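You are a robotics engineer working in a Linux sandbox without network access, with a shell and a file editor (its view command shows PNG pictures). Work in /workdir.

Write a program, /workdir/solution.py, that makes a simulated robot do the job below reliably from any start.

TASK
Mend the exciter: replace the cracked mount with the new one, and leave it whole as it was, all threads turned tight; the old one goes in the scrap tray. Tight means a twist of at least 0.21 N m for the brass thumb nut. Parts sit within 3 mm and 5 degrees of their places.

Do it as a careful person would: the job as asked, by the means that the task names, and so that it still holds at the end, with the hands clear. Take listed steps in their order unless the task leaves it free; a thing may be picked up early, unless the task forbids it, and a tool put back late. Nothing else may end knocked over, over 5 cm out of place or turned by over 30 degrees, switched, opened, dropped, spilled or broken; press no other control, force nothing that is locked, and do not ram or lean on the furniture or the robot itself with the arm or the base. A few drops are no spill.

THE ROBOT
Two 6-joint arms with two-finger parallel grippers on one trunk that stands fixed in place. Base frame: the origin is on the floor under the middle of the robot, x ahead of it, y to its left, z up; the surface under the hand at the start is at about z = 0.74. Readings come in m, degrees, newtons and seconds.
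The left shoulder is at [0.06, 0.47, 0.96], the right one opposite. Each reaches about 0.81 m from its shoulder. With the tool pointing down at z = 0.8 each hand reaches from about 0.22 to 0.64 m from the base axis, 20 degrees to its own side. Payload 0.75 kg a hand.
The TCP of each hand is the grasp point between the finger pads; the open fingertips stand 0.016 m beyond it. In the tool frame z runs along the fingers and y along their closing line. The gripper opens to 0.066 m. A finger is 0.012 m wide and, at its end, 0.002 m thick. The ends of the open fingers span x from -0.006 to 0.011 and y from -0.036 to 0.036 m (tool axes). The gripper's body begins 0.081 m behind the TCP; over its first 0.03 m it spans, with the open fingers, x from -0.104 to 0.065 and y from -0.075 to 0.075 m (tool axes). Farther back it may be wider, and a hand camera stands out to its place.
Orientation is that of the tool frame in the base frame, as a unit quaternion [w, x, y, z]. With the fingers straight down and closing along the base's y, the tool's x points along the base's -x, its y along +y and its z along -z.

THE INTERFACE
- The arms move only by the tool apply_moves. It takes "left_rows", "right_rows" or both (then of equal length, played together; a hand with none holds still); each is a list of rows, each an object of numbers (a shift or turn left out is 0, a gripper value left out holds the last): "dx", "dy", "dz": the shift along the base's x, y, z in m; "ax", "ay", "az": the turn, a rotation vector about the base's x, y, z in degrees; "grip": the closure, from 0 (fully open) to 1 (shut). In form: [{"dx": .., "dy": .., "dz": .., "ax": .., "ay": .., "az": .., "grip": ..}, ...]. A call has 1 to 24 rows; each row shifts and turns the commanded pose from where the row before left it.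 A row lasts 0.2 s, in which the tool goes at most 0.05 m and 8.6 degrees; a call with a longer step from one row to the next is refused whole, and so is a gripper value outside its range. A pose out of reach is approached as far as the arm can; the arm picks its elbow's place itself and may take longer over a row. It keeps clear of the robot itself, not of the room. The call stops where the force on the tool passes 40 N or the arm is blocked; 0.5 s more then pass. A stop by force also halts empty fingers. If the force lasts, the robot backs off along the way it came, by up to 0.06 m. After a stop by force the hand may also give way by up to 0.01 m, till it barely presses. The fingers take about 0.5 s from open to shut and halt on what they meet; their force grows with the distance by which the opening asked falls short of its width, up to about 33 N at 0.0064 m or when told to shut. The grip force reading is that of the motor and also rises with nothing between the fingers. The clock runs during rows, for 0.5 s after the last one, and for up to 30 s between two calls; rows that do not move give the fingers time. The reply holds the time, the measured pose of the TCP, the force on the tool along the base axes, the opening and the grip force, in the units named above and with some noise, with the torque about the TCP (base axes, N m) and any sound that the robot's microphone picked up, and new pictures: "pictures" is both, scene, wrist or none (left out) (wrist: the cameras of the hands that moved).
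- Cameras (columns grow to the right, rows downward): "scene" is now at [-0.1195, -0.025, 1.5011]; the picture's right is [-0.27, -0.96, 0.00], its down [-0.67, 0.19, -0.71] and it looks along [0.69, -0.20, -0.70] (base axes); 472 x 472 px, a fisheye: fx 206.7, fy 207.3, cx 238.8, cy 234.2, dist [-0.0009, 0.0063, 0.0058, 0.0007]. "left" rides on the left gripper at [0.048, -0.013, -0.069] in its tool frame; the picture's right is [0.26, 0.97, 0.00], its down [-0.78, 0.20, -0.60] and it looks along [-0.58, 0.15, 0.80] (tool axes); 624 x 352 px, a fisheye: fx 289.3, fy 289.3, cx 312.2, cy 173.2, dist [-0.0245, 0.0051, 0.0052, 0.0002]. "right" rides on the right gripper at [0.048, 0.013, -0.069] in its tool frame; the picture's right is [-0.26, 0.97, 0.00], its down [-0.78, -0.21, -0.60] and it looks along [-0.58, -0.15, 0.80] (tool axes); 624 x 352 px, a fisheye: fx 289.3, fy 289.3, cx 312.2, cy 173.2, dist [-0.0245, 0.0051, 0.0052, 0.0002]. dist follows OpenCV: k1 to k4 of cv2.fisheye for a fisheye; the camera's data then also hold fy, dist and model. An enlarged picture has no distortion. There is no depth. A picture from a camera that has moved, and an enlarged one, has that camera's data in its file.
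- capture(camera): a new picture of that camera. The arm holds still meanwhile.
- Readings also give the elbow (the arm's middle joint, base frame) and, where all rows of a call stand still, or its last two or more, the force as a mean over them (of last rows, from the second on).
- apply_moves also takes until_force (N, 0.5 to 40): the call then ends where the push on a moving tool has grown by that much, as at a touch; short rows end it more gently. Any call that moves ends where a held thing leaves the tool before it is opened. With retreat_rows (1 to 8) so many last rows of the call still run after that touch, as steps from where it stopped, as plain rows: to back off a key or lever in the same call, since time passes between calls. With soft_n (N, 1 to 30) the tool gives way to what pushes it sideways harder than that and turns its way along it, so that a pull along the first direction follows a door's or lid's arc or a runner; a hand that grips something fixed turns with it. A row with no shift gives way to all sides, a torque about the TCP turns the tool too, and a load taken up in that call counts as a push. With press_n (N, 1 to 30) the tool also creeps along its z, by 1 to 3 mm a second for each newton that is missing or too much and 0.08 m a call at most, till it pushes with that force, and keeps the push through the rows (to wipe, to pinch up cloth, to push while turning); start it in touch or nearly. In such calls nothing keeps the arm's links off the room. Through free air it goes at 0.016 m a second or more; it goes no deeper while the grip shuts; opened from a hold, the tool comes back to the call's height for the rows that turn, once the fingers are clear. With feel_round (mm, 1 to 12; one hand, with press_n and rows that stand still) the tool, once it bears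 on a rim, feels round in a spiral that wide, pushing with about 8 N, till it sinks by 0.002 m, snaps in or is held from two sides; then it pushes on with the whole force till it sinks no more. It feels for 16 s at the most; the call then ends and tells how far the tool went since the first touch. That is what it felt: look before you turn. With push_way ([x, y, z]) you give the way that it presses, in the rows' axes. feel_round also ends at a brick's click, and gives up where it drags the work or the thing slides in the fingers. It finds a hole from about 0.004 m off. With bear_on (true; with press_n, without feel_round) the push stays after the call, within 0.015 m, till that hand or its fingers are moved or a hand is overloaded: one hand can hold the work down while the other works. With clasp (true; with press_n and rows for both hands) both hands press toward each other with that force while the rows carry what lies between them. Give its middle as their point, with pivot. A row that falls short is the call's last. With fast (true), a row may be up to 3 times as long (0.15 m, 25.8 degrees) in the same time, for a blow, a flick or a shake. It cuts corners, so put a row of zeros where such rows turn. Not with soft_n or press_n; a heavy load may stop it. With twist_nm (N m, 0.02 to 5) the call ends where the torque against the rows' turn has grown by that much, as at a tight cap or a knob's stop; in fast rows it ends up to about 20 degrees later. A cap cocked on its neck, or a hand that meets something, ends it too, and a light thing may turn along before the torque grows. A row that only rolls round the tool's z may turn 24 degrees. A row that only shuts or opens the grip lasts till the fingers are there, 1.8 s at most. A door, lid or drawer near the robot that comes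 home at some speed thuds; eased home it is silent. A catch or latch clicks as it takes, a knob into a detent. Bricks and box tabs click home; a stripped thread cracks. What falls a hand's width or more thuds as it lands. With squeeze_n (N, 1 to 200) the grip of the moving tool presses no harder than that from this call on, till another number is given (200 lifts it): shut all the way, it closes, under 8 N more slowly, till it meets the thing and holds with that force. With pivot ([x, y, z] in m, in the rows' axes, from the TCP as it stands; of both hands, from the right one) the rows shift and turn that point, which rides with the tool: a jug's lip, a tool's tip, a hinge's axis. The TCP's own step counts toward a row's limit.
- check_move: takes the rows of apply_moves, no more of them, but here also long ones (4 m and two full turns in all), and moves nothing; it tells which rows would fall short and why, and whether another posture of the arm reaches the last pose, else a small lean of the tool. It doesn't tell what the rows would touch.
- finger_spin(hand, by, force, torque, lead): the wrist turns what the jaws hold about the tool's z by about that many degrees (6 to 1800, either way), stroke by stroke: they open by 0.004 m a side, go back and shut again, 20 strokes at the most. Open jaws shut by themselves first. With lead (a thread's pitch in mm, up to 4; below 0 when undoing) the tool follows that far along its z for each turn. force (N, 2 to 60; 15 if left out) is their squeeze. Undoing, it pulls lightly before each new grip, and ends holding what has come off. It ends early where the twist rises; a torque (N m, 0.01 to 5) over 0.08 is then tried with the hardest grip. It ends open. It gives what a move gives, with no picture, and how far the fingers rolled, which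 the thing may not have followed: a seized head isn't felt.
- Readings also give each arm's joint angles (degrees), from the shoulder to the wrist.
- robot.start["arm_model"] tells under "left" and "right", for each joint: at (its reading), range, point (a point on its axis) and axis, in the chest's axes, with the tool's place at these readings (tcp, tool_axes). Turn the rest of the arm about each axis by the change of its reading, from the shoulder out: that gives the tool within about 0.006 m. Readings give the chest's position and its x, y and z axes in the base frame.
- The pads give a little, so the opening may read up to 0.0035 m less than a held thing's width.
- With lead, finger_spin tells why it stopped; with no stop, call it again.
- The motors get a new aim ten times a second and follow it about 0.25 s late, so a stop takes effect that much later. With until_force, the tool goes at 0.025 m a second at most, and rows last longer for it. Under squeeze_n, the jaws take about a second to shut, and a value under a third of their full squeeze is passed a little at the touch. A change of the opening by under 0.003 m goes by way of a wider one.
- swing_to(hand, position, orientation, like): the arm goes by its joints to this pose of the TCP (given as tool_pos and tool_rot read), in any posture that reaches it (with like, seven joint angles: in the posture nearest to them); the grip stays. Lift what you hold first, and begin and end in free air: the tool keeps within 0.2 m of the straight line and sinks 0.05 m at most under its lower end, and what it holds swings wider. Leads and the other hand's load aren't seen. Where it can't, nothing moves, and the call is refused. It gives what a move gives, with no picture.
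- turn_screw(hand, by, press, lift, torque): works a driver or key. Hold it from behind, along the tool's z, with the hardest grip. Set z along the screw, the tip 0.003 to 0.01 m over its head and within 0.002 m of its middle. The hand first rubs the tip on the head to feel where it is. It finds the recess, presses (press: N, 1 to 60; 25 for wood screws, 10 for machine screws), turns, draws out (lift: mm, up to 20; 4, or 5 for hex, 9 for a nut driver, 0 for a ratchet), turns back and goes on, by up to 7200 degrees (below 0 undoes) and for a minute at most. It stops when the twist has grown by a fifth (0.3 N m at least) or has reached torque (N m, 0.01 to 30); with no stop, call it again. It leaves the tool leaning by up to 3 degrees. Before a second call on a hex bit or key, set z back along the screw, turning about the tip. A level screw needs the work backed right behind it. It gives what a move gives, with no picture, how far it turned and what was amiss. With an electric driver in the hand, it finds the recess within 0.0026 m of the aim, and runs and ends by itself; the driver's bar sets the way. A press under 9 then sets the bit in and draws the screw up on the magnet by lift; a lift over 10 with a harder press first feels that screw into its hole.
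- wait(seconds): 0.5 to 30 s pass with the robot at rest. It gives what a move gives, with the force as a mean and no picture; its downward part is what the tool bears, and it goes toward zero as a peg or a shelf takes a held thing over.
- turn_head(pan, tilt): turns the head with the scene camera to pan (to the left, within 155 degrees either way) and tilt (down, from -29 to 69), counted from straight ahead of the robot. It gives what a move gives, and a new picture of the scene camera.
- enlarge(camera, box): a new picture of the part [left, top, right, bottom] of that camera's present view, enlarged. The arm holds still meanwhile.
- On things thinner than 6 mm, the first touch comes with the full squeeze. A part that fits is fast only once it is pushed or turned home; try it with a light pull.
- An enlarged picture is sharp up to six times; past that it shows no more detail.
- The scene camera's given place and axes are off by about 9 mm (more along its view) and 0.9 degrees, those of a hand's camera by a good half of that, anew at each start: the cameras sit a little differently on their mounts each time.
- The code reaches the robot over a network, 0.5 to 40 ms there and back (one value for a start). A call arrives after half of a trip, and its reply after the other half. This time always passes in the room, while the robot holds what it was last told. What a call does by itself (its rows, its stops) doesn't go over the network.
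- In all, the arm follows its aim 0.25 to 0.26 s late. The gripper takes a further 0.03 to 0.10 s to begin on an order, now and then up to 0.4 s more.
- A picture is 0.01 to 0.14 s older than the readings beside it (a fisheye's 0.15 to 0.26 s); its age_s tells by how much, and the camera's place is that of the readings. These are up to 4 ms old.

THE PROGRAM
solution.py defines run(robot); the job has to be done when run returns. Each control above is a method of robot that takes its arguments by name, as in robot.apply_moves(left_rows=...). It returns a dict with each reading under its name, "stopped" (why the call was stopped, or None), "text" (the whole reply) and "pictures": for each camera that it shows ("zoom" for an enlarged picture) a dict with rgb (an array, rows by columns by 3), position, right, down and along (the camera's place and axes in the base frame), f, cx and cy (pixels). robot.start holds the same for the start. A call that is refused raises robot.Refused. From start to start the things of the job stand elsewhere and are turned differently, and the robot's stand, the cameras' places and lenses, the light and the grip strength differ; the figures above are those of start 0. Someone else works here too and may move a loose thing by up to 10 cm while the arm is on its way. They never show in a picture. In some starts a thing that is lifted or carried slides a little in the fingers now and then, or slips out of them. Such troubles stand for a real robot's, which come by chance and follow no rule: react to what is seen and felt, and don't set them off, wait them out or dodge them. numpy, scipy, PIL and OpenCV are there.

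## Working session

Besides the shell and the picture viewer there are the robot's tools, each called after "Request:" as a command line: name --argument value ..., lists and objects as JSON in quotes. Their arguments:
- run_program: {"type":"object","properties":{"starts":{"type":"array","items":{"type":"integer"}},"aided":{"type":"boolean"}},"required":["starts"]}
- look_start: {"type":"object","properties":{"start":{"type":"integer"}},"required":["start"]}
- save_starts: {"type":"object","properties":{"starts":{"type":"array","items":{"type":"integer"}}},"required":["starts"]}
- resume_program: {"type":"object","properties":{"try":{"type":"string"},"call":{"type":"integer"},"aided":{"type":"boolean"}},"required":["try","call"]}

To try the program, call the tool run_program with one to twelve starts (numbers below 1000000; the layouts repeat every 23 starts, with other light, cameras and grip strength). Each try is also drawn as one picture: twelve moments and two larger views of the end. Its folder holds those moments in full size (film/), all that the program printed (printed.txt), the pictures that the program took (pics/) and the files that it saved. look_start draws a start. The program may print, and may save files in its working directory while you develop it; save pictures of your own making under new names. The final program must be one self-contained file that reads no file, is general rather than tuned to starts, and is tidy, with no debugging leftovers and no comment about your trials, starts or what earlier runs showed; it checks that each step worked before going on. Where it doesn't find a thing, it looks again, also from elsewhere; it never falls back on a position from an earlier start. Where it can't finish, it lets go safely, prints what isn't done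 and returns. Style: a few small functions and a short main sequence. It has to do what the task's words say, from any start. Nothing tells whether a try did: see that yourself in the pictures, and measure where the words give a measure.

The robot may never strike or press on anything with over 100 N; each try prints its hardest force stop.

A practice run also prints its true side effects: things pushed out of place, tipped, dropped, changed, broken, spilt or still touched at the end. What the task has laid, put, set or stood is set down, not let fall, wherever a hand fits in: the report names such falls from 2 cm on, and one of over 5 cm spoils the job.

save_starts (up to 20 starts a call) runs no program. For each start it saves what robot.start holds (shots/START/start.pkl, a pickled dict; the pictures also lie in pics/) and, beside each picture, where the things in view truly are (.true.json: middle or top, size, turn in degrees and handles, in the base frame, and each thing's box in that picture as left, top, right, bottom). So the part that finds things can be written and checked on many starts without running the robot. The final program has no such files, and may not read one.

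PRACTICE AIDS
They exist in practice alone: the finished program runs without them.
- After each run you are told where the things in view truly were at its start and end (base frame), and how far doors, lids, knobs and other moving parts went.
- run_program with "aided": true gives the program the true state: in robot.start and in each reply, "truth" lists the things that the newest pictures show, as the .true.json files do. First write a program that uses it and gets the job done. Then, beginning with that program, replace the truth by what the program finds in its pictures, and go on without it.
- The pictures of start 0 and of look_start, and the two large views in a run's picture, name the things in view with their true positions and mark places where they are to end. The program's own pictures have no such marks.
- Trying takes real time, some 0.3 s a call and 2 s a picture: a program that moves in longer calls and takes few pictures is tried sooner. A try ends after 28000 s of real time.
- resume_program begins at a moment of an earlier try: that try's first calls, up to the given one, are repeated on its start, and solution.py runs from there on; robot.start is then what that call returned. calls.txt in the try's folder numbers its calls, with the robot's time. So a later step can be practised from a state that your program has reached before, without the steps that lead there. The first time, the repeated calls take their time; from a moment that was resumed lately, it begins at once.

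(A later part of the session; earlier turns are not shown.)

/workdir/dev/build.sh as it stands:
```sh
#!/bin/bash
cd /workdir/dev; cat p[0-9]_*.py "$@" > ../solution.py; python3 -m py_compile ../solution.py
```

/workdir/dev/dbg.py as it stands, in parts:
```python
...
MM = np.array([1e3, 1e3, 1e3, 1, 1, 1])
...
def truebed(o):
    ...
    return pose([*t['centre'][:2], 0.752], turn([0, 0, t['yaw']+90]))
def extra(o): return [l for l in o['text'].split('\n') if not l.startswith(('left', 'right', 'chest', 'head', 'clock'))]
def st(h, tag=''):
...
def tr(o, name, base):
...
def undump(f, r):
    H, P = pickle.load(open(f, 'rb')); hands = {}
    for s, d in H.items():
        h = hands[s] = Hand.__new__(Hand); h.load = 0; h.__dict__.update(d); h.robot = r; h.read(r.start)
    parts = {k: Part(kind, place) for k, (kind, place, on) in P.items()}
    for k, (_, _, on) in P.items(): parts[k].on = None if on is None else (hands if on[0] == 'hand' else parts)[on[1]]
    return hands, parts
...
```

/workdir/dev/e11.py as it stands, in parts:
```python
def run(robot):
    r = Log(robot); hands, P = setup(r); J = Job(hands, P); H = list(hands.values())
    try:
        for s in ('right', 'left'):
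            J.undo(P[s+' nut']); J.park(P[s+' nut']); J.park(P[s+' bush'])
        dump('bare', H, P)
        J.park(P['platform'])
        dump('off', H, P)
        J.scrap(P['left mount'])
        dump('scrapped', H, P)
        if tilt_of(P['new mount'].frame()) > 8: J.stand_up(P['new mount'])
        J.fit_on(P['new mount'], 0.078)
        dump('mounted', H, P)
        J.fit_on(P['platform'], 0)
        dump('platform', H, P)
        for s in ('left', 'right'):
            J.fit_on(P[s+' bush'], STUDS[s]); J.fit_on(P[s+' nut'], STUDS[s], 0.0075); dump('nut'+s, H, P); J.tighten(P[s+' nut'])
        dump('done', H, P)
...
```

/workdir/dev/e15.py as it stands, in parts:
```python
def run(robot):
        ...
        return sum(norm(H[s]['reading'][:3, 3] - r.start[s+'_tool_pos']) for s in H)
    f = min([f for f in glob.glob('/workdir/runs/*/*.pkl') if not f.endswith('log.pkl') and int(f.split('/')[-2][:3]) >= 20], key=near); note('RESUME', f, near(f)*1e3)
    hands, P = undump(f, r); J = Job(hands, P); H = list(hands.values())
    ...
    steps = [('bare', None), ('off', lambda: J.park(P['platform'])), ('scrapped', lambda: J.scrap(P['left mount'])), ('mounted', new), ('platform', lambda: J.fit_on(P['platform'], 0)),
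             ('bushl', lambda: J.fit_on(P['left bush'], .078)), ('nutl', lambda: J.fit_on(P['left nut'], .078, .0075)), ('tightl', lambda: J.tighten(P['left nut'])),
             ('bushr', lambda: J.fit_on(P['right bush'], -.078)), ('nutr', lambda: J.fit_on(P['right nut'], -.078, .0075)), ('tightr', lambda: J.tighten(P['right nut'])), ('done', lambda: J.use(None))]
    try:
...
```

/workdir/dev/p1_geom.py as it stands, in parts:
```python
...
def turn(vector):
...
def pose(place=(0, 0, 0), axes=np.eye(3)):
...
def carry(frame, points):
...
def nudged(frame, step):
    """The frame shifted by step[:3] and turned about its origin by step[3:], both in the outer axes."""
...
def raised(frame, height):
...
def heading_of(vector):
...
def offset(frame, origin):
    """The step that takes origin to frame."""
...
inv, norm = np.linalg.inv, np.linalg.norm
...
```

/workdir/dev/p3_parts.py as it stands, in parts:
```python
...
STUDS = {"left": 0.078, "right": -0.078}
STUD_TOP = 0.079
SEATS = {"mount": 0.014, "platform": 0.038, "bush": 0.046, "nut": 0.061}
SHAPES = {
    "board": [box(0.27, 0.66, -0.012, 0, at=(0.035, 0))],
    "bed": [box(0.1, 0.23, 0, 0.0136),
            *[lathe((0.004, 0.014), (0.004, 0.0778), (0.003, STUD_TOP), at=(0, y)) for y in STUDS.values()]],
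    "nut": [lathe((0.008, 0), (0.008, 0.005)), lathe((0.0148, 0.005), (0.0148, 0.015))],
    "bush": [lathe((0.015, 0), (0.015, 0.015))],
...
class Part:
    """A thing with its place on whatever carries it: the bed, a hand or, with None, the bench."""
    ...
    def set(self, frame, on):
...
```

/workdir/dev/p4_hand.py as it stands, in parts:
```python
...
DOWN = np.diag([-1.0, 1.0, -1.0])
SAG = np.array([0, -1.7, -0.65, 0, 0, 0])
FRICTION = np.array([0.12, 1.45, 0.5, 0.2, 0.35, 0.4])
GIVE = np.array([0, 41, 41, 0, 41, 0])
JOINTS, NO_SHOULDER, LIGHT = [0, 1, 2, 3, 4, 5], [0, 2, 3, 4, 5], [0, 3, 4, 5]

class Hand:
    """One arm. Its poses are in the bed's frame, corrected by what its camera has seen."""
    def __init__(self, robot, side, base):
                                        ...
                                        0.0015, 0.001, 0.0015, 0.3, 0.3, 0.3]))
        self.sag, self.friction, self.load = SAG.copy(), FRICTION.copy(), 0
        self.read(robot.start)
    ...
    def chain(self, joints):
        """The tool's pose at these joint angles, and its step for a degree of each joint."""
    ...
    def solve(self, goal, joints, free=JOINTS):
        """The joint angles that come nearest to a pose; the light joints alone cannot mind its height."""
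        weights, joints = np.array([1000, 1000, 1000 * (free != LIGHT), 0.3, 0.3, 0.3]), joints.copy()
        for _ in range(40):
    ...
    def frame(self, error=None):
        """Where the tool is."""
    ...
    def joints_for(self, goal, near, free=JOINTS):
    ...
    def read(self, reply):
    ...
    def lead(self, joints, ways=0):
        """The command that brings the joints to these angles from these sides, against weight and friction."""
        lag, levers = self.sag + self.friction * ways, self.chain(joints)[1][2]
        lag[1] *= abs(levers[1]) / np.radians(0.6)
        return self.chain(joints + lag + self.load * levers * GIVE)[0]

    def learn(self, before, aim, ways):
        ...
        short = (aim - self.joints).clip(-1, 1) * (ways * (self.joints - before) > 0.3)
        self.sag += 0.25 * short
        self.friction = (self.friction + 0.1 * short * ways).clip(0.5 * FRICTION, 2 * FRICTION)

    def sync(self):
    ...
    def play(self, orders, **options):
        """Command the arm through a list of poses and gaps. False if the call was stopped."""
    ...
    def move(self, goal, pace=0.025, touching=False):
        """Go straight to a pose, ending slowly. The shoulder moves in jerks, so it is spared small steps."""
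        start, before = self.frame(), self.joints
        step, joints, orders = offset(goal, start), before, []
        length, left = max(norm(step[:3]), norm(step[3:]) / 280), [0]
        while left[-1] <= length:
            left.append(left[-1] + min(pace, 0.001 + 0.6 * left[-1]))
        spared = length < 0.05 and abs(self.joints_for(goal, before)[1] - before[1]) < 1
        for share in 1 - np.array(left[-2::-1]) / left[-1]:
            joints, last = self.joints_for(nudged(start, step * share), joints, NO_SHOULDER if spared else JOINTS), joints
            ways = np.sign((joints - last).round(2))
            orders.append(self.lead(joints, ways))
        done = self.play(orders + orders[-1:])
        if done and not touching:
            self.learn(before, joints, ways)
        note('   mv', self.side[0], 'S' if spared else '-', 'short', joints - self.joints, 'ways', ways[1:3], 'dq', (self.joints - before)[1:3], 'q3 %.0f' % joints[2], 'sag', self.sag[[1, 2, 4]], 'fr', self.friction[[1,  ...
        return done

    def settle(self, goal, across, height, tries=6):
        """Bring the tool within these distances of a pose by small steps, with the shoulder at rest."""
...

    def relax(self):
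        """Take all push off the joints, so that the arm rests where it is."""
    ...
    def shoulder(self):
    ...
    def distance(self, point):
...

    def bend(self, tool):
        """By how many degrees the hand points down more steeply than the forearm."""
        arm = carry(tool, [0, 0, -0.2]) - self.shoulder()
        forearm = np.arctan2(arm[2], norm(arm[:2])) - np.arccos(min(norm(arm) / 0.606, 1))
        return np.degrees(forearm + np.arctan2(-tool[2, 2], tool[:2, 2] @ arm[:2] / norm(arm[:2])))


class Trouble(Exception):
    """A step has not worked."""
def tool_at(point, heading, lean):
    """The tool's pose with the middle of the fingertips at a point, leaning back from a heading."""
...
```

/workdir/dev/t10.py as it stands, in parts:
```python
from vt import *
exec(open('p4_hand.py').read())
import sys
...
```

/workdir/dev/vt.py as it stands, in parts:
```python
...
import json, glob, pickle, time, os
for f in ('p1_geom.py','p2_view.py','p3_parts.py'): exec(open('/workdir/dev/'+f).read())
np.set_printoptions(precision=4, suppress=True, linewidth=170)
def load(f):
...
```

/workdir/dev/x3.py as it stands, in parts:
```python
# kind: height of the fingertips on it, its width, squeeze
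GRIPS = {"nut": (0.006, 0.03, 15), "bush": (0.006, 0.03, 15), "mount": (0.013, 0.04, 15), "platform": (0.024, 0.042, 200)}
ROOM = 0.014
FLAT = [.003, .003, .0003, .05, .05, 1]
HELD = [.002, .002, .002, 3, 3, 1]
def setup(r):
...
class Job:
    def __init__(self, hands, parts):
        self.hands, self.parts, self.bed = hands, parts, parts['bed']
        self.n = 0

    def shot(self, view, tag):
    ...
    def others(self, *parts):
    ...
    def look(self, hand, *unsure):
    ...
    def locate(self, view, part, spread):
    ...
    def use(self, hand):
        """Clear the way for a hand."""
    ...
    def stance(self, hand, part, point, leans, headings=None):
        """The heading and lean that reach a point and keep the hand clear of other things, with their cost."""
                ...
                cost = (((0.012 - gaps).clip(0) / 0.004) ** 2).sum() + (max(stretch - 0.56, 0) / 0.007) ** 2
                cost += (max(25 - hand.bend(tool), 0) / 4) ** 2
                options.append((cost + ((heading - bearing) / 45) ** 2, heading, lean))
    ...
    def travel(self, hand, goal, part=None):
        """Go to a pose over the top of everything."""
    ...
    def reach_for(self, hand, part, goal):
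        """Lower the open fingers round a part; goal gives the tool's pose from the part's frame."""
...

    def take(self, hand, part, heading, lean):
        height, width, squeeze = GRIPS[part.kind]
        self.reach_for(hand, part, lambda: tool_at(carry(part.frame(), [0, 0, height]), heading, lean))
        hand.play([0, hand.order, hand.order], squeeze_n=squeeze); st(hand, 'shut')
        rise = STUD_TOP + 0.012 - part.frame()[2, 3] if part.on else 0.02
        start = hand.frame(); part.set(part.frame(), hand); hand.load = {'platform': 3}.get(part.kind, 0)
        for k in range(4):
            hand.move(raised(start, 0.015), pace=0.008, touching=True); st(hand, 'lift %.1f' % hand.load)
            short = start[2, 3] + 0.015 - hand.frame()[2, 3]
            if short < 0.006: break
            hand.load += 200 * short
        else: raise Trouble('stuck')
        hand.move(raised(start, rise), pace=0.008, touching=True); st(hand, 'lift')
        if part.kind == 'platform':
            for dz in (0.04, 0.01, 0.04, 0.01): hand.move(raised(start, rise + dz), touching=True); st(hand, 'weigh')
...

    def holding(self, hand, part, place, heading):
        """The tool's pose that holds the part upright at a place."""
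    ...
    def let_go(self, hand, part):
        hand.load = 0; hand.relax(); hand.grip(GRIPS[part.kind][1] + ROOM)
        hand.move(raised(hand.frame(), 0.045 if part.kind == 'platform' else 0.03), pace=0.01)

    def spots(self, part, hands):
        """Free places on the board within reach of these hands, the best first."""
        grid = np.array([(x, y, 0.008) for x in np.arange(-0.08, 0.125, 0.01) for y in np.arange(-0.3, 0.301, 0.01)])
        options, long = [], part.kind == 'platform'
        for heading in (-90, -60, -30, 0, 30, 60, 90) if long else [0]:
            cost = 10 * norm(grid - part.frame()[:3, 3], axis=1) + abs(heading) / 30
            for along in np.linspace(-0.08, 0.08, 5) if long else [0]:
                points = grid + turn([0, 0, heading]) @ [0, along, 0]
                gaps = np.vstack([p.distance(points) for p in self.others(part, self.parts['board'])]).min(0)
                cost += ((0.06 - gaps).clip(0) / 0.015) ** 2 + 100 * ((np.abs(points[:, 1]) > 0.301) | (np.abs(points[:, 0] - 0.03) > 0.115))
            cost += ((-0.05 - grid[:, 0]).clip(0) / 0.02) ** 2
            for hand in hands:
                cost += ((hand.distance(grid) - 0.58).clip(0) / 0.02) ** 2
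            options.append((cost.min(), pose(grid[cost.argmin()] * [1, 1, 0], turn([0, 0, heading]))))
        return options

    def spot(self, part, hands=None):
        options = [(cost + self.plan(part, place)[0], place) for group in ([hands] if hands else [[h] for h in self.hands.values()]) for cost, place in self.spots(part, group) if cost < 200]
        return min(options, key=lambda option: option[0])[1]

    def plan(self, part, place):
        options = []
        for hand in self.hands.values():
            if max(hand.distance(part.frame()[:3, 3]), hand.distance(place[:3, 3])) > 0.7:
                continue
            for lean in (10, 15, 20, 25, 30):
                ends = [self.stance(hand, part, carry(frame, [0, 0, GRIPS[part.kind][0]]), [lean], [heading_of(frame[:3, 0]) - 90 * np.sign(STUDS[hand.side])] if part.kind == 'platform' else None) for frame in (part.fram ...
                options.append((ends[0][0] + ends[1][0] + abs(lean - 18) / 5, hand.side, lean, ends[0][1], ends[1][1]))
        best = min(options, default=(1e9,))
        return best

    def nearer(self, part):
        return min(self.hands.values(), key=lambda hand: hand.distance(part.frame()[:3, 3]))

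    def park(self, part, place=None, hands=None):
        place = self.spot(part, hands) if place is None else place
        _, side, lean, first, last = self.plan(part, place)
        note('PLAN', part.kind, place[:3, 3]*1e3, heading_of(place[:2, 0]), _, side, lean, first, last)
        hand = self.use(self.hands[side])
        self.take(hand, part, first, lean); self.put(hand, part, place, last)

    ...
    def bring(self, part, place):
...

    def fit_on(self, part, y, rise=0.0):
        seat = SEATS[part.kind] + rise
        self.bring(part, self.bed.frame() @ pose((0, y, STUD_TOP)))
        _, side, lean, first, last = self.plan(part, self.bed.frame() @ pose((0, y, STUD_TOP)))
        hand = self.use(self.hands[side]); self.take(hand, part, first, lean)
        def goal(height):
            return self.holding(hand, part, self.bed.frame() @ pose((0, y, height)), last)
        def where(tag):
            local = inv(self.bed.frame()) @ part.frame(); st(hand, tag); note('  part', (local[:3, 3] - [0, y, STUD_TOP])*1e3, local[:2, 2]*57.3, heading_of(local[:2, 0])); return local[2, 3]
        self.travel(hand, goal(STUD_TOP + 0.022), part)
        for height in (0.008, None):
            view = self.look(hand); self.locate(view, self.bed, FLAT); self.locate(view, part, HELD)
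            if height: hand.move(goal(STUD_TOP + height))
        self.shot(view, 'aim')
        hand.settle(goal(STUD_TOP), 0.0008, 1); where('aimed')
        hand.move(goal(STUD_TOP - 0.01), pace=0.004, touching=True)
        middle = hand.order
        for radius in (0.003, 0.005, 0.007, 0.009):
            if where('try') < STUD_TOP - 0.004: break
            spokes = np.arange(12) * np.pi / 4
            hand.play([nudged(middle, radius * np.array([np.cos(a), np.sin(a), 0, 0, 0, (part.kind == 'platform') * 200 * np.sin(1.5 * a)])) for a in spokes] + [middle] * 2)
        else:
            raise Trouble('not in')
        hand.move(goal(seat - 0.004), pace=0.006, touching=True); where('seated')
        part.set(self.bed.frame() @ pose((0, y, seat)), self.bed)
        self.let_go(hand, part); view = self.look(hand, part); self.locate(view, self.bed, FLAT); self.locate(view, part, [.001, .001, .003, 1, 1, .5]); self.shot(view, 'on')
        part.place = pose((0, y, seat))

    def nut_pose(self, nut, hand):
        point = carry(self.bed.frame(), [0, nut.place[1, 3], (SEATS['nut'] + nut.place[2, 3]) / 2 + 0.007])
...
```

View /workdir/dev/m.png

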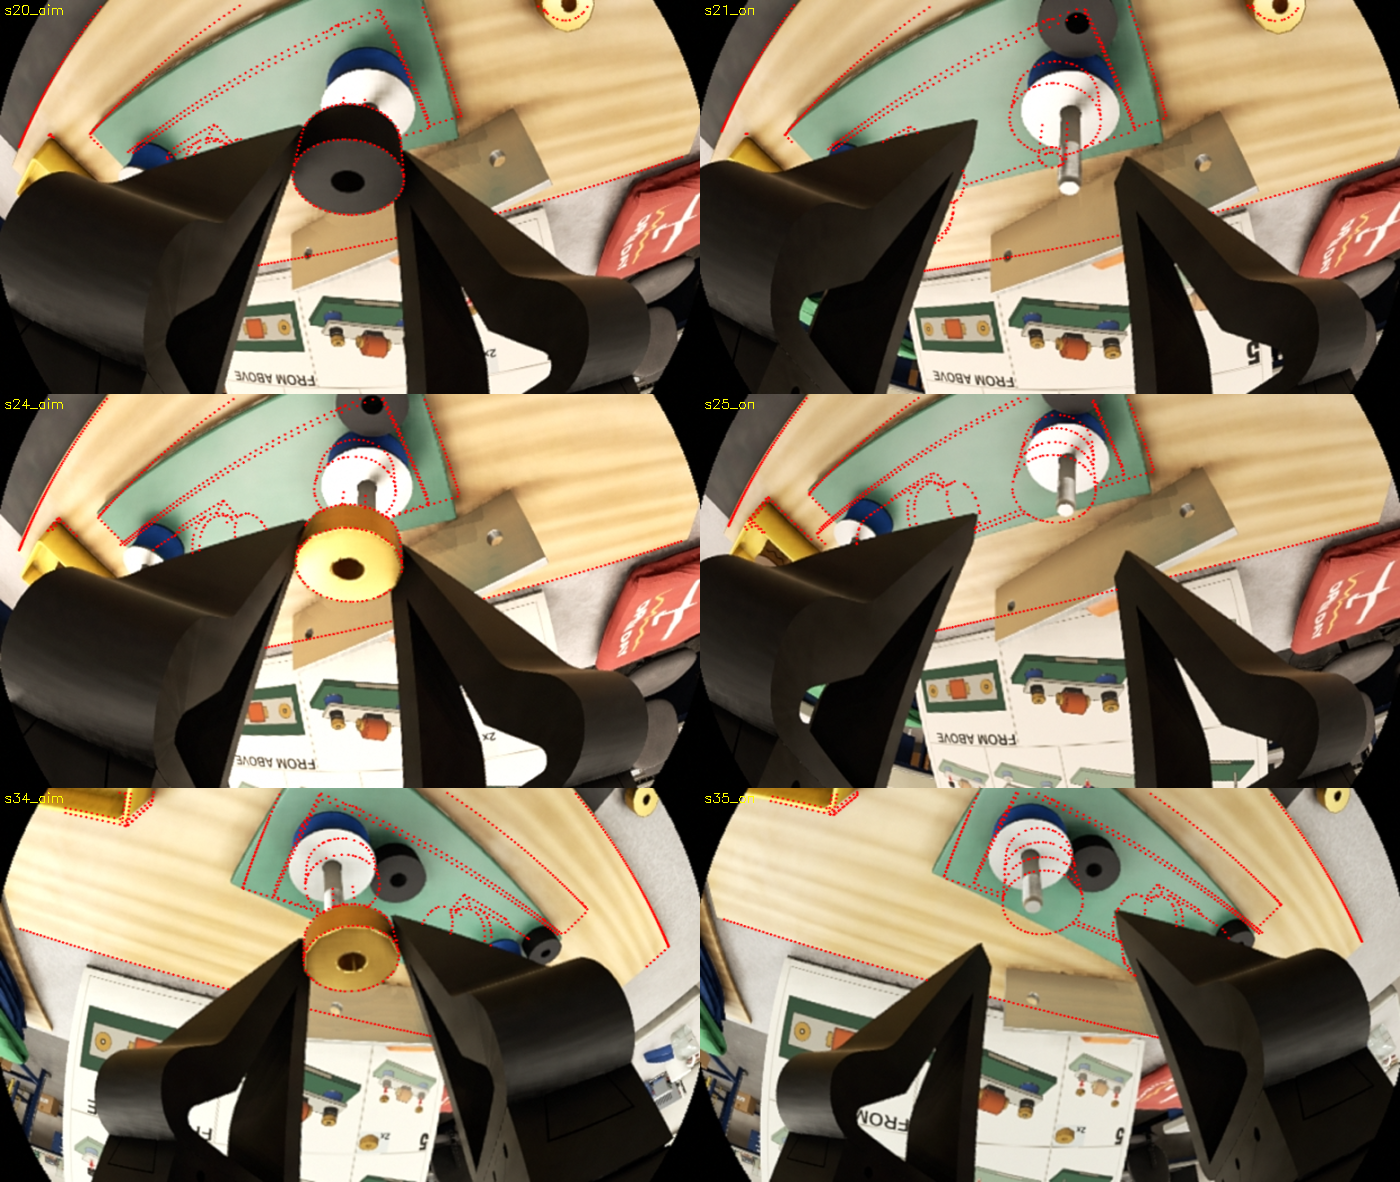

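```bash
cd /workdir/dev
python - <<'E'
import re
s=open('p4_hand.py').read()
s=s.replace("GIVE = np.array([0, 41, 41, 0, 41, 0])\n","LOAD = np.array([0, -0.8, -0.5, 0, 0, 0])\n")
s=s.replace("self.sag, self.friction, self.load = SAG.copy(), FRICTION.copy(), 0","self.sag, self.friction, self.load = SAG.copy(), FRICTION.copy(), None")
s=s.replace("1000 * (free != LIGHT), 0.3, 0.3, 0.3]","1000 * (free != LIGHT), 0.3, 0.3, 1.5]")
s=s.replace('''        lag, levers = self.sag + self.friction * ways, self.chain(joints)[1][2]
        lag[1] *= abs(levers[1]) / np.radians(0.6)
        return self.chain(joints + lag + self.load * levers * GIVE)[0]
''','''        lag = self.sag + self.friction * ways
        lag[1] *= abs(self.chain(joints)[1][2, 1]) / np.radians(0.6)
        return self.chain(joints + lag + (0 if self.load is None else self.load))[0]
''')
s=s.replace('''        self.sag += 0.25 * short
        self.friction = (self.friction + 0.1 * short * ways).clip(0.5 * FRICTION, 2 * FRICTION)
''','''        if self.load is None:
            self.sag += 0.25 * short
            self.friction = (self.friction + 0.1 * short * ways).clip(0.5 * FRICTION, 2 * FRICTION)
        else:
            self.load += 0.4 * short
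''')
s=s.replace('''        """Go straight to a pose, ending slowly. The shoulder moves in jerks, so it is spared small steps."""''','''        """Go straight to a pose, ending slowly.

        The shoulder moves in jerks and cannot raise a load, so the other joints stand in for it then.
        """''')
s=s.replace("abs(self.joints_for(goal, before)[1] - before[1]) < 1\n","abs(self.joints_for(goal, before)[1] - before[1]) < 1.3\n")
s=s.replace('''            joints, last = self.joints_for(nudged(start, step * share), joints, NO_SHOULDER if spared else JOINTS), joints
''','''            joints, last = self.joints_for(nudged(start, step * share), joints), joints
            if spared or self.load is not None and joints[1] < last[1]:
                joints = self.joints_for(nudged(start, step * share), last, NO_SHOULDER)
''')
s=s.replace('''        done = self.play(orders + orders[-1:])
        if done and not touching:
''','''        if not self.play(orders + orders[-1:]):
            raise Trouble(f"the {self.side} hand was {self.reply['stopped']}")
        if not touching:
''')
s=s.replace("'miss', offset(goal, self.frame()) * MM)\n        return done\n","'miss', offset(goal, self.frame()) * MM, '' if self.load is None else self.load)\n")
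s=s.replace('''    def relax(self):''','''    def rub(self, goal, radius, twist=0):
        """Press gently toward a pose while the light joints circle round it."""
        centre = self.joints_for(goal, self.joints, NO_SHOULDER)
        joints, orders = self.joints, []
        for k, size in enumerate([0.5] + [1] * 8 + [0.5, 0]):
            step = np.array([radius * np.cos(k * np.pi / 4), radius * np.sin(k * np.pi / 4), 0, 0, 0, twist * np.sin(k * 2.2)])
            joints, last = self.joints_for(nudged(goal, size * step), centre, LIGHT), joints
            orders += [self.lead(joints, np.where([1, 0, 0, 1, 1, 1], np.sign((joints - last).round(2)), [0, 0, 1, 0, 0, 0]))]
        self.play(orders)

    def relax(self):''')
s=s.replace('''    def bend(self, tool):
        """By how many degrees the hand points down more steeply than the forearm."""
        arm = carry(tool, [0, 0, -0.2]) - self.shoulder()
        forearm = np.arctan2(arm[2], norm(arm[:2])) - np.arccos(min(norm(arm) / 0.606, 1))
        return np.degrees(forearm + np.arctan2(-tool[2, 2], tool[:2, 2] @ arm[:2] / norm(arm[:2])))
''','''    def slopes(self, tool):
        """By how many degrees the upper arm, the forearm and the hand rise."""
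        arm = carry(tool, [0, 0, -0.2]) - self.shoulder()
        line, fold = np.arctan2(arm[2], norm(arm[:2])), np.arccos(min(norm(arm) / 0.606, 1))
        return np.degrees([line + fold, line - fold, np.arctan2(tool[2, 2], tool[:2, 2] @ arm[:2] / norm(arm[:2]))])
''')
open('p4_hand.py','w').write(s)

s=open('x3.py').read()
s=s.replace("cost += (max(25 - hand.bend(tool), 0) / 4) ** 2","cost += (max(25 + np.diff(hand.slopes(tool))[1], 0) / 4) ** 2")
s=s.replace('''GRIPS = {"nut": (0.006, 0.03, 15), "bush": (0.006, 0.03, 15), "mount": (0.013, 0.04, 15), "platform": (0.024, 0.042, 200)}''','''GRIPS = {"nut": (0.005, 0.03), "bush": (0.005, 0.03), "mount": (0.013, 0.04), "platform": (0.024, 0.042)}''')
a=s.index("    def take("); b=s.index("    def holding(")
s=s[:a]+'''    def take(self, hand, part, heading, lean):
        height, width = GRIPS[part.kind]
        self.reach_for(hand, part, lambda: tool_at(carry(part.frame(), [0, 0, height]), heading, lean))
        hand.play([0, hand.order, hand.order], squeeze_n=200); st(hand, 'shut')
        top = STUD_TOP + 0.012 if part.on else part.frame()[2, 3] + 0.02
        start = raised(hand.frame(), -part.frame()[2, 3]); part.set(part.frame(), hand)
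        hand.load = LOAD.copy() if part.kind == 'platform' else None
        for k in range(3):
            hand.move(raised(start, top), pace=0.008); st(hand, 'lift')
            if part.frame()[2, 3] > top - 0.007: break
        else: raise Trouble('stuck')
        view = self.look(hand); self.locate(view, part, HELD); self.shot(view, 'held'); note('  inhand', offset(inv(part.place), pose(axes=DOWN))*MM)

'''+s[b:]
s=s.replace("hand.load = 0; hand.relax()","hand.load = None; hand.relax()")
a=s.index("    def spots("); b=s.index("    def nearer(")
s=s[:a]+'''    def spots(self, part, hands):
        """Free places on the board within reach of these hands, with their cost."""
        grid = np.array([(x, y, 0.008) for x in np.arange(-0.08, 0.141, 0.01) for y in np.arange(-0.3, 0.301, 0.01)])
        options, long = [], part.kind == 'platform'
        things = self.others(part, self.parts['board']) + [self.reserved] * (not long and self.reserved is not None)
        for heading in range(-75, 76, 15) if long else [0]:
            cost = 10 * norm(grid - part.frame()[:3, 3], axis=1) + abs(heading) / 45
            for along in np.linspace(-0.08, 0.08, 5) if long else [0]:
                points = grid + turn([0, 0, heading]) @ [0, along, 0]
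                gaps = np.vstack([p.distance(points) for p in things]).min(0)
                cost += ((0.06 - gaps).clip(0) / 0.015) ** 2 + 100 * ((np.abs(points[:, 1]) > 0.301) | (np.abs(points[:, 0] - 0.03) > 0.115))
            cost += ((-0.05 - grid[:, 0]).clip(0) / 0.02) ** 2
            for hand in hands:
                if long:
                    wrist = [0, 0.085 * np.sign(STUDS[hand.side]), 0]
                    cost += ((hand.distance(grid + turn([0, 0, heading]) @ wrist) - hand.distance(carry(self.bed.frame(), wrist)) + 0.022) / 0.008) ** 2
                else:
                    cost += ((hand.distance(grid) - 0.58).clip(0) / 0.02) ** 2
            options.append((cost.min(), pose(grid[cost.argmin()] * [1, 1, 0], turn([0, 0, heading]))))
        return options

    def spot(self, part, hands=None):
        options = []
        for group in [hands] if hands else [[h] for h in self.hands.values()]:
            for cost, place in self.spots(part, group):
                if cost < 200:
                    back = self.plan(part, self.bed.frame() @ pose((0, 0, STUD_TOP)), place)[0] if part.kind == 'platform' else 0
                    options.append((cost + self.plan(part, place)[0] + back, place))
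        best = min(options, key=lambda option: option[0]); note('SPOT', part.kind, best[0], best[1][:2, 3]*1e3, heading_of(best[1][:2, 0]))
        return best[1]

    def plan(self, part, place, origin=None):
        options, frames = [], (part.frame() if origin is None else origin, place)
        points = [carry(frame, [0, 0, GRIPS[part.kind][0]]) for frame in frames]
        for hand in self.hands.values():
            if hand.distance(np.array(points)).max() > 0.7:
                continue
            for lean in (10, 15, 20, 25, 30, 35):
                ends = [self.stance(hand, part, point, [lean], [heading_of(frame[:3, 0]) - 90 * np.sign(STUDS[hand.side])] if part.kind == 'platform' else None) for frame, point in zip(frames, points)]
                cost = ends[0][0] + ends[1][0] + abs(lean - 18) / 5
                if part.kind == 'platform':
                    first, last = [hand.slopes(tool_at(point, end[1], lean))[0] for point, end in zip(points, ends)]
                    cost += (max(last - first, 0) / 0.7) ** 2
                options.append((cost, hand.side, lean, ends[0][1], ends[1][1]))
        return min(options, default=(1e9,))

'''+s[b:]
s=s.replace("        self.n = 0\n","        self.n, self.reserved = 0, None\n")
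a=s.index("    def fit_on("); b=s.index("    def nut_pose(")
s=s[:a]+'''    def fit_on(self, part, y, rise=0.0):
        seat = SEATS[part.kind] + rise
        self.bring(part, self.bed.frame() @ pose((0, y, STUD_TOP)))
        _, side, lean, first, last = self.plan(part, self.bed.frame() @ pose((0, y, STUD_TOP))); note('FIT', part.kind, _, side, lean, first, last)
        hand = self.use(self.hands[side]); self.take(hand, part, first, lean)
        def goal(height):
            return self.holding(hand, part, self.bed.frame() @ pose((0, y, height)), last)
        def where(tag):
            local = inv(self.bed.frame()) @ part.frame(); st(hand, tag); note('  part', (local[:3, 3] - [0, y, STUD_TOP])*1e3, local[:2, 2]*57.3, heading_of(local[:2, 0]), tr(hand.reply, NAMES[part.kind], hand.base)); return local[2, 3]
        def see(tag):
            view = self.look(hand); self.locate(view, self.bed, FLAT); self.locate(view, part, HELD); self.shot(view, tag); return where(tag)
        self.travel(hand, goal(STUD_TOP + 0.022), part); see('high')
        for attempt in range(4):
            hand.move(goal(STUD_TOP + 0.006)); see('aim')
            hand.settle(goal(STUD_TOP + 0.004), 0.0008, 0.003); where('aimed')
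            hand.move(goal(STUD_TOP - 0.006), pace=0.004, touching=True)
            for radius in (0.001, 0.002, 0.003):
                if where('try') < STUD_TOP - 0.0035: break
                hand.rub(goal(STUD_TOP - 0.006), radius, 600 * radius * (part.kind == 'platform'))
            if see('in') < STUD_TOP - 0.0035: break
        else:
            raise Trouble('not in')
        hand.move(goal(seat - 0.004), pace=0.006, touching=True); see('seated')
        part.set(self.bed.frame() @ pose((0, y, seat)), self.bed)
        self.let_go(hand, part); view = self.look(hand, part); self.locate(view, self.bed, FLAT); share = self.locate(view, part, [.001, .001, .003, 1, 1, .5]); self.shot(view, 'on')
        if not share: raise Trouble('not on')
        part.place = pose((0, y, part.place[2, 3] if rise else seat))

'''+s[b:]
s=s.replace("ROOM = 0.014","ROOM = 0.014\nNAMES = {'nut': 'brass thumb nut', 'bush': 'top bush', 'mount': 'mount', 'platform': 'motor platform'}")
open('x3.py','w').write(s)
s=open('dbg.py').read()
s=s.replace("h.load = 0; h.__dict__.update(d);","h.__dict__.update(d); h.load = None;")
s=s.replace("not l.startswith(('left', 'right', 'chest', 'head', 'clock'))","not l.startswith(('left', 'right', 'chest', 'head', 'clock', 'stops so far'))")
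open('dbg.py','w').write(s)
s=open('e11.py').read()
s=s.replace("    try:\n","    try:\n        J.reserved = Part('platform', J.spot(P['platform']))\n").replace("J.park(P['platform'])\n","J.reserved = None; J.park(P['platform'])\n")
open('e11.py','w').write(s)
E
cat > t12.py <<'E'
# offline: parking plan for all saved starts
import sys,os; os.chdir('/tmp')
for f in ('p1_geom.py','p2_view.py','p3_parts.py','p4_hand.py','dbg.py','x3.py'): exec(open('/workdir/dev/'+f).read())
import json
def note(*a): print(' '.join(map(fmt, a)))
class R: pass
Hand.calibrate=lambda s:0; Hand.sync=lambda s:0
ims=[]
for n in map(int,sys.argv[1:]):
    r=R(); r.start=pickle.load(open(f'/workdir/shots/{n}/start.pkl','rb')); import glob
    T=json.load(open(glob.glob(f'/workdir/shots/{n}/pics/*scene.true.json')[0])); r.start['truth']=T if isinstance(T,list) else T['things']
    try: 
        nt=note; note=lambda *a:0; hands,P=setup(r)
    except Exception as e: print(n,'skip',e); continue
    finally: note=nt
    J=Job(hands,P); print('== start',n,truebed(r.start)[:2,3]); t=time.time()
    J.reserved=Part('platform',J.spot(P['platform']))
    for k in ('right nut','right bush','left nut','left bush','platform'):
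        if k=='platform': J.reserved=None
        pl=J.spot(P[k]); note('    ',*J.plan(P[k],pl)); P[k].set(pl,None)
    note('   back',*J.plan(P['platform'],pose((0,0,STUD_TOP))))
    note('   scrap',*J.plan(P['left mount'],P['tray'].frame())); pl=J.spot(P['left mount'],list(hands.values())); note('    ',*J.plan(P['left mount'],pl)); P['left mount'].set(pl,None); note('    ',*J.plan(P['left mount'],P['tray'].frame()))
    print('  time',time.time()-t)
    im=np.full((300,700,3),255,np.uint8)
    for p in P.values():
        for s in SHAPES[p.kind]:
            for a,b in carry(p.frame(),s.ends): cv2.line(im,(int(350-a[1]*1e3),int(185-a[0]*1e3)),(int(350-b[1]*1e3),int(185-b[0]*1e3)),{'nut':(0,160,220),'mount':(255,0,0)}.get(p.kind,(0,0,0)))
    cv2.putText(im,str(n),(25,35),0,.6,(0,0,255)); ims.append(im)
while len(ims)%2: ims.append(ims[0]*0)
cv2.imwrite('/workdir/dev/m.png',np.vstack([np.hstack(ims[i:i+2]) for i in range(0,len(ims),2)]))
E
export OMP_NUM_THREADS=1 OPENBLAS_NUM_THREADS=1; ls ../shots/0/pics; python t12.py 0 11 12 13 5 8
```

```text
000_left.json
000_left.png
000_left.true.json
000_right.json
000_right.png
000_right.true.json
000_scene.json
000_scene.png
000_scene.true.json
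== start 0 [ 0.495 -0.085]
SPOT platform 14.46 [90.0 -220.0] -15.00
SPOT nut 10.11 [-20.0 -230.0] 0.00
     7.05 right 15 35.21 35.47
SPOT bush 15.05 [-0.0 -150.0] 0.00
     11.46 right 10 35.21 88.37
SPOT nut 10.23 [-0.0 180.0] 0.00
     9.08 left 25 -47.65 -40.78
SPOT bush 15.11 [50.0 240.0] 0.00
     13.38 left 25 -47.65 -33.02
SPOT platform 14.46 [90.0 -220.0] -15.00
     3.76 right 20 90.00 75.00
   back 6.57 right 15 75.00 90.00
   scrap 7.26 right 25 46.79 78.84
SPOT mount 9.61 [-80.0 80.0] 0.00
     2.07 right 25 46.79 22.64
     4.47 right 15 22.64 48.84
  time 4.2049524784088135
== start 11 [0.495 0.015]
SPOT platform 22.11 [100.0 180.0] 15.00
SPOT nut 8.50 [80.0 -210.0] 0.00
     6.72 right 15 43.09 28.10
SPOT bush 12.07 [100.0 -280.0] 0.00
     9.76 right 15 43.09 20.96
SPOT nut 7.84 [-0.0 180.0] 0.00
     6.69 left 15 -40.91 -32.29
SPOT bush 11.97 [-60.0 170.0] 0.00
     9.68 left 10 -40.91 -37.23
SPOT platform 20.66 [100.0 180.0] 15.00
     5.79 left 35 -90.00 -75.00
   back 12.44 left 30 -75.00 -90.00
   scrap 1000000000.00
SPOT mount 8.87 [-80.0 -10.0] 0.00
     0.94 left 20 -40.91 -22.63
     1.08 right 15 23.22 30.34
  time 4.326993703842163
== start 12 [0.553 0.139]
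SPOT platform 15.66 [80.0 170.0] 45.00
SPOT nut 12.51 [-40.0 170.0] 0.00
     9.84 left 25 -53.75 -63.36
SPOT bush 21.35 [80.0 290.0] 0.00
     17.56 left 30 -8.75 -33.19
SPOT nut 9.07 [-10.0 300.0] 0.00
     6.70 left 15 -26.09 -2.61
SPOT bush 14.00 [10.0 150.0] 0.00
     10.40 left 15 -26.09 -48.71
SPOT platform 17.90 [80.0 180.0] 45.00
     10.22 left 20 -90.00 -45.00
   back 4.16 left 25 -45.00 -90.00
   scrap 1000000000.00
SPOT mount 19.06 [-80.0 -150.0] 0.00
     1.68 left 25 -26.09 -48.44
     2.28 right 20 79.29 24.17
  time 3.3634395599365234
== start 13 [0.495 0.015]
SPOT platform 22.04 [100.0 180.0] 15.00
SPOT nut 8.50 [80.0 -210.0] 0.00
     6.72 right 15 43.09 28.09
SPOT bush 12.07 [100.0 -280.0] 0.00
     9.76 right 15 43.09 20.96
SPOT nut 7.84 [-0.0 180.0] 0.00
     6.69 left 15 -40.92 -32.31
SPOT bush 11.41 [-50.0 230.0] 0.00
     9.68 left 10 -40.92 -30.31
SPOT platform 20.59 [100.0 180.0] 15.00
     5.81 left 35 -90.00 -75.00
   back 12.35 left 30 -75.00 -90.00
   scrap 1000000000.00
SPOT mount 8.86 [-80.0 -10.0] 0.00
     0.94 left 20 -40.92 -22.65
     1.08 right 15 23.22 30.33
  time 4.191759347915649
== start 5 [0.49  0.025]
SPOT platform 19.27 [100.0 190.0] 15.00
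SPOT nut 8.49 [80.0 -200.0] 0.00
     6.75 right 15 45.23 31.12
SPOT bush 11.98 [100.0 -270.0] 0.00
     9.76 right 15 45.23 24.04
SPOT nut 7.84 [-0.0 180.0] 0.00
     6.69 left 15 -39.39 -30.46
SPOT bush 11.61 [-0.0 250.0] 0.00
     9.68 left 10 -39.39 -23.18
SPOT platform 19.27 [100.0 190.0] 15.00
     4.79 left 30 -90.00 -75.00
   back 11.94 left 25 -75.00 -90.00
   scrap 1000000000.00
SPOT mount 8.73 [-80.0 -30.0] 0.00
     0.94 left 20 -39.39 -22.58
     1.12 right 15 24.17 33.02
  time 3.9936251640319824
== start 8 [0.492 0.024]
SPOT platform 18.57 [100.0 180.0] 15.00
SPOT nut 8.55 [80.0 -210.0] 0.00
     6.73 right 15 43.94 29.04
SPOT bush 12.07 [100.0 -280.0] 0.00
     9.76 right 15 43.94 21.94
SPOT nut 7.84 [-0.0 180.0] 0.00
     6.69 left 15 -40.42 -31.61
SPOT bush 11.97 [-60.0 170.0] 0.00
     9.68 left 10 -40.42 -36.56
SPOT platform 18.57 [100.0 180.0] 15.00
     4.91 left 30 -90.00 -75.00
   back 11.23 left 25 -75.00 -90.00
   scrap 1000000000.00
SPOT mount 8.77 [-80.0 -20.0] 0.00
     0.94 left 20 -40.42 -22.93
     1.08 right 15 23.42 31.48
  time 4.035130739212036
```

View /workdir/dev/m.png

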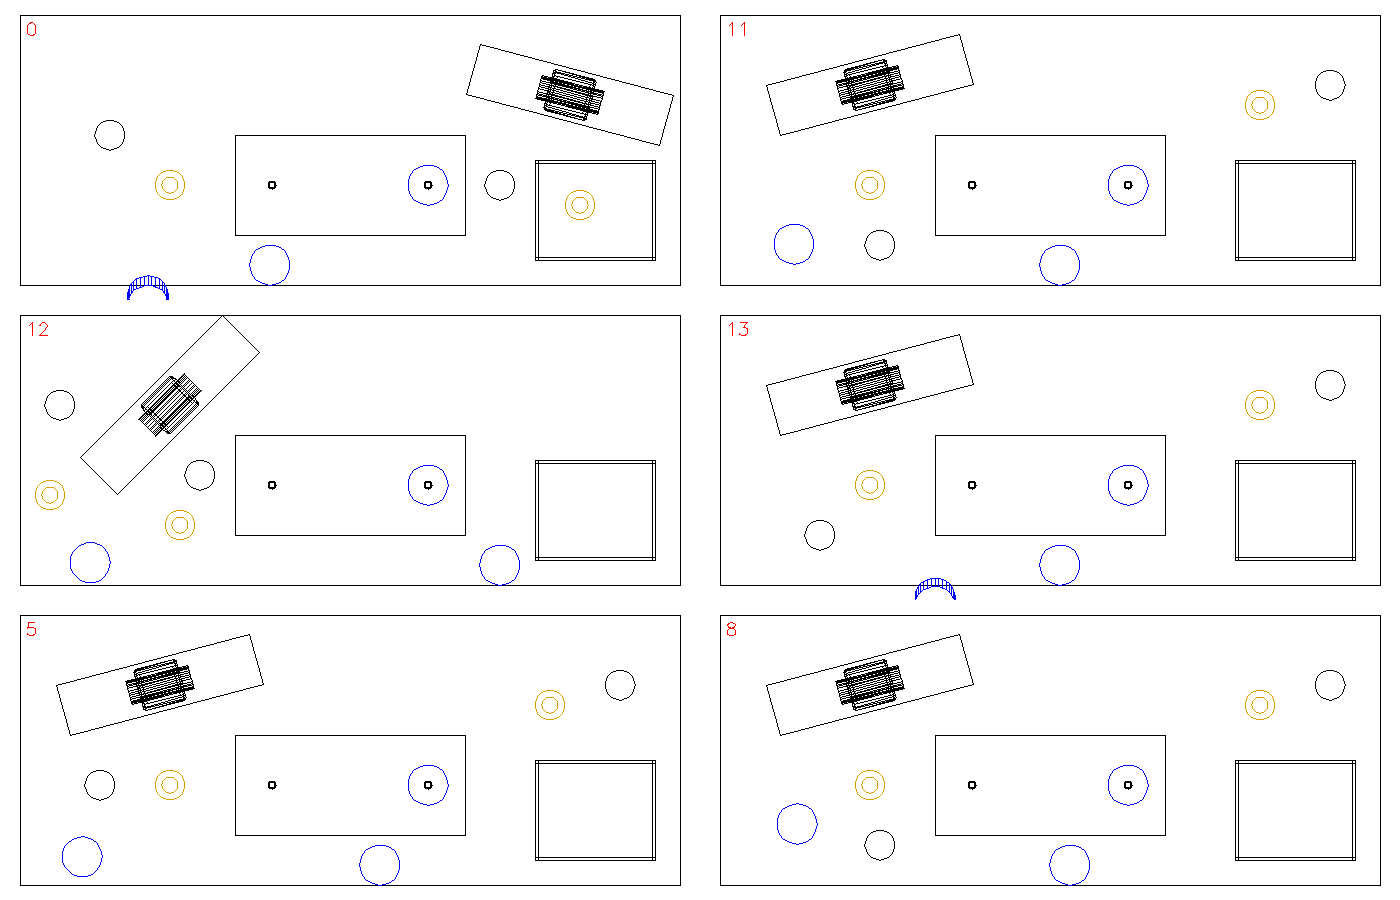

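```bash
cd /workdir/dev; python - <<'E'
s=open('x3.py').read()
s=s.replace("gaps = np.vstack([p.distance(points) for p in things]).min(0)\n","gaps = np.vstack([p.distance(points) for p in things]).min(0)\n                cost += 100 * (np.abs(carry(inv(self.parts['tray'].frame()), points)[:, :2]) < [0.05, 0.06]).all(1)\n")
open('x3.py','w').write(s)
s=open('e15.py').read()
s=s.replace("int(f.split('/')[-2][:3]) >= 20","int(f.split('/')[-2][:3]) >= 20 and f.split('/')[-2][:3] != '022'")
open('e15.py','w').write(s)
E
./build.sh dbg.py x3.py e15.py
```

```text
(no output)
```

Request:
resume_program --try "020_start11" --call 225 --aided true

```text
start 11: the program ran to its end; ended at 594 s after 88 calls; force stops 1, the hardest at 40 N; side effects: none; picture: runs/024_start11/film.png
truly, at the start (base frame, m): exciter bed middle [0.495, 0.015, 0.791], turned -90.0 degrees; motor platform middle [0.495, 0.015, 0.817], turned -90.0 degrees; mount middle [0.436, 0.271, 0.764], turned 131.0 degrees; top bush middle [0.495, 0.093, 0.805], turned -90.0 degrees; mount middle [0.495, -0.063, 0.778], turned -90.0 degrees; top bush middle [0.495, -0.063, 0.805], turned -90.0 degrees; brass thumb nut middle [0.495, 0.093, 0.82], turned -90.0 degrees; brass thumb nut middle [0.495, -0.063, 0.82], turned -90.0 degrees; cracked mount middle [0.495, 0.093, 0.778], turned -90.0 degrees; scrap tray top [0.47, -0.23, 0.756], turned -90.0 degrees; scrap tray middle [0.47, -0.23, 0.767], turned -90.0 degrees; exciter repair board middle [0.53, 0.015, 0.746], turned -90.0 degrees
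truly, at the end (base frame, m): exciter bed middle [0.507, 0.006, 0.791], turned -93.0 degrees; motor platform middle [0.625, 0.233, 0.779], turned -75.0 degrees; mount middle [0.442, 0.215, 0.764], turned 127.0 degrees; top bush middle [0.57, 0.185, 0.759], turned -80.0 degrees; mount middle [0.502, -0.072, 0.778], turned -93.0 degrees; top bush middle [0.586, -0.225, 0.759], turned -108.0 degrees; brass thumb nut middle [0.501, 0.197, 0.759], turned -12.0 degrees; cracked mount middle [0.471, -0.228, 0.768], turned -95.0 degrees; scrap tray top [0.472, -0.228, 0.756], turned -90.0 degrees; exciter repair board middle [0.53, 0.015, 0.746], turned -90.0 degrees; scrap tray middle [0.472, -0.228, 0.767], turned -90.0 degrees; exciter leaflet middle [0.789, -0.023, 0.873], turned -88.0 degrees; red t-shirt middle [0.786, 0.385, 0.751]
lution.py", line 395, in move
    raise Trouble(f"the {self.side} hand was {self.reply['stopped']}")
<run_path>.Trouble: the left hand was stopped in row 10 (left hand): the force on the tool passed its limit at 40 N (the readings are from after the stop); the commanded pose is now the measured one
```

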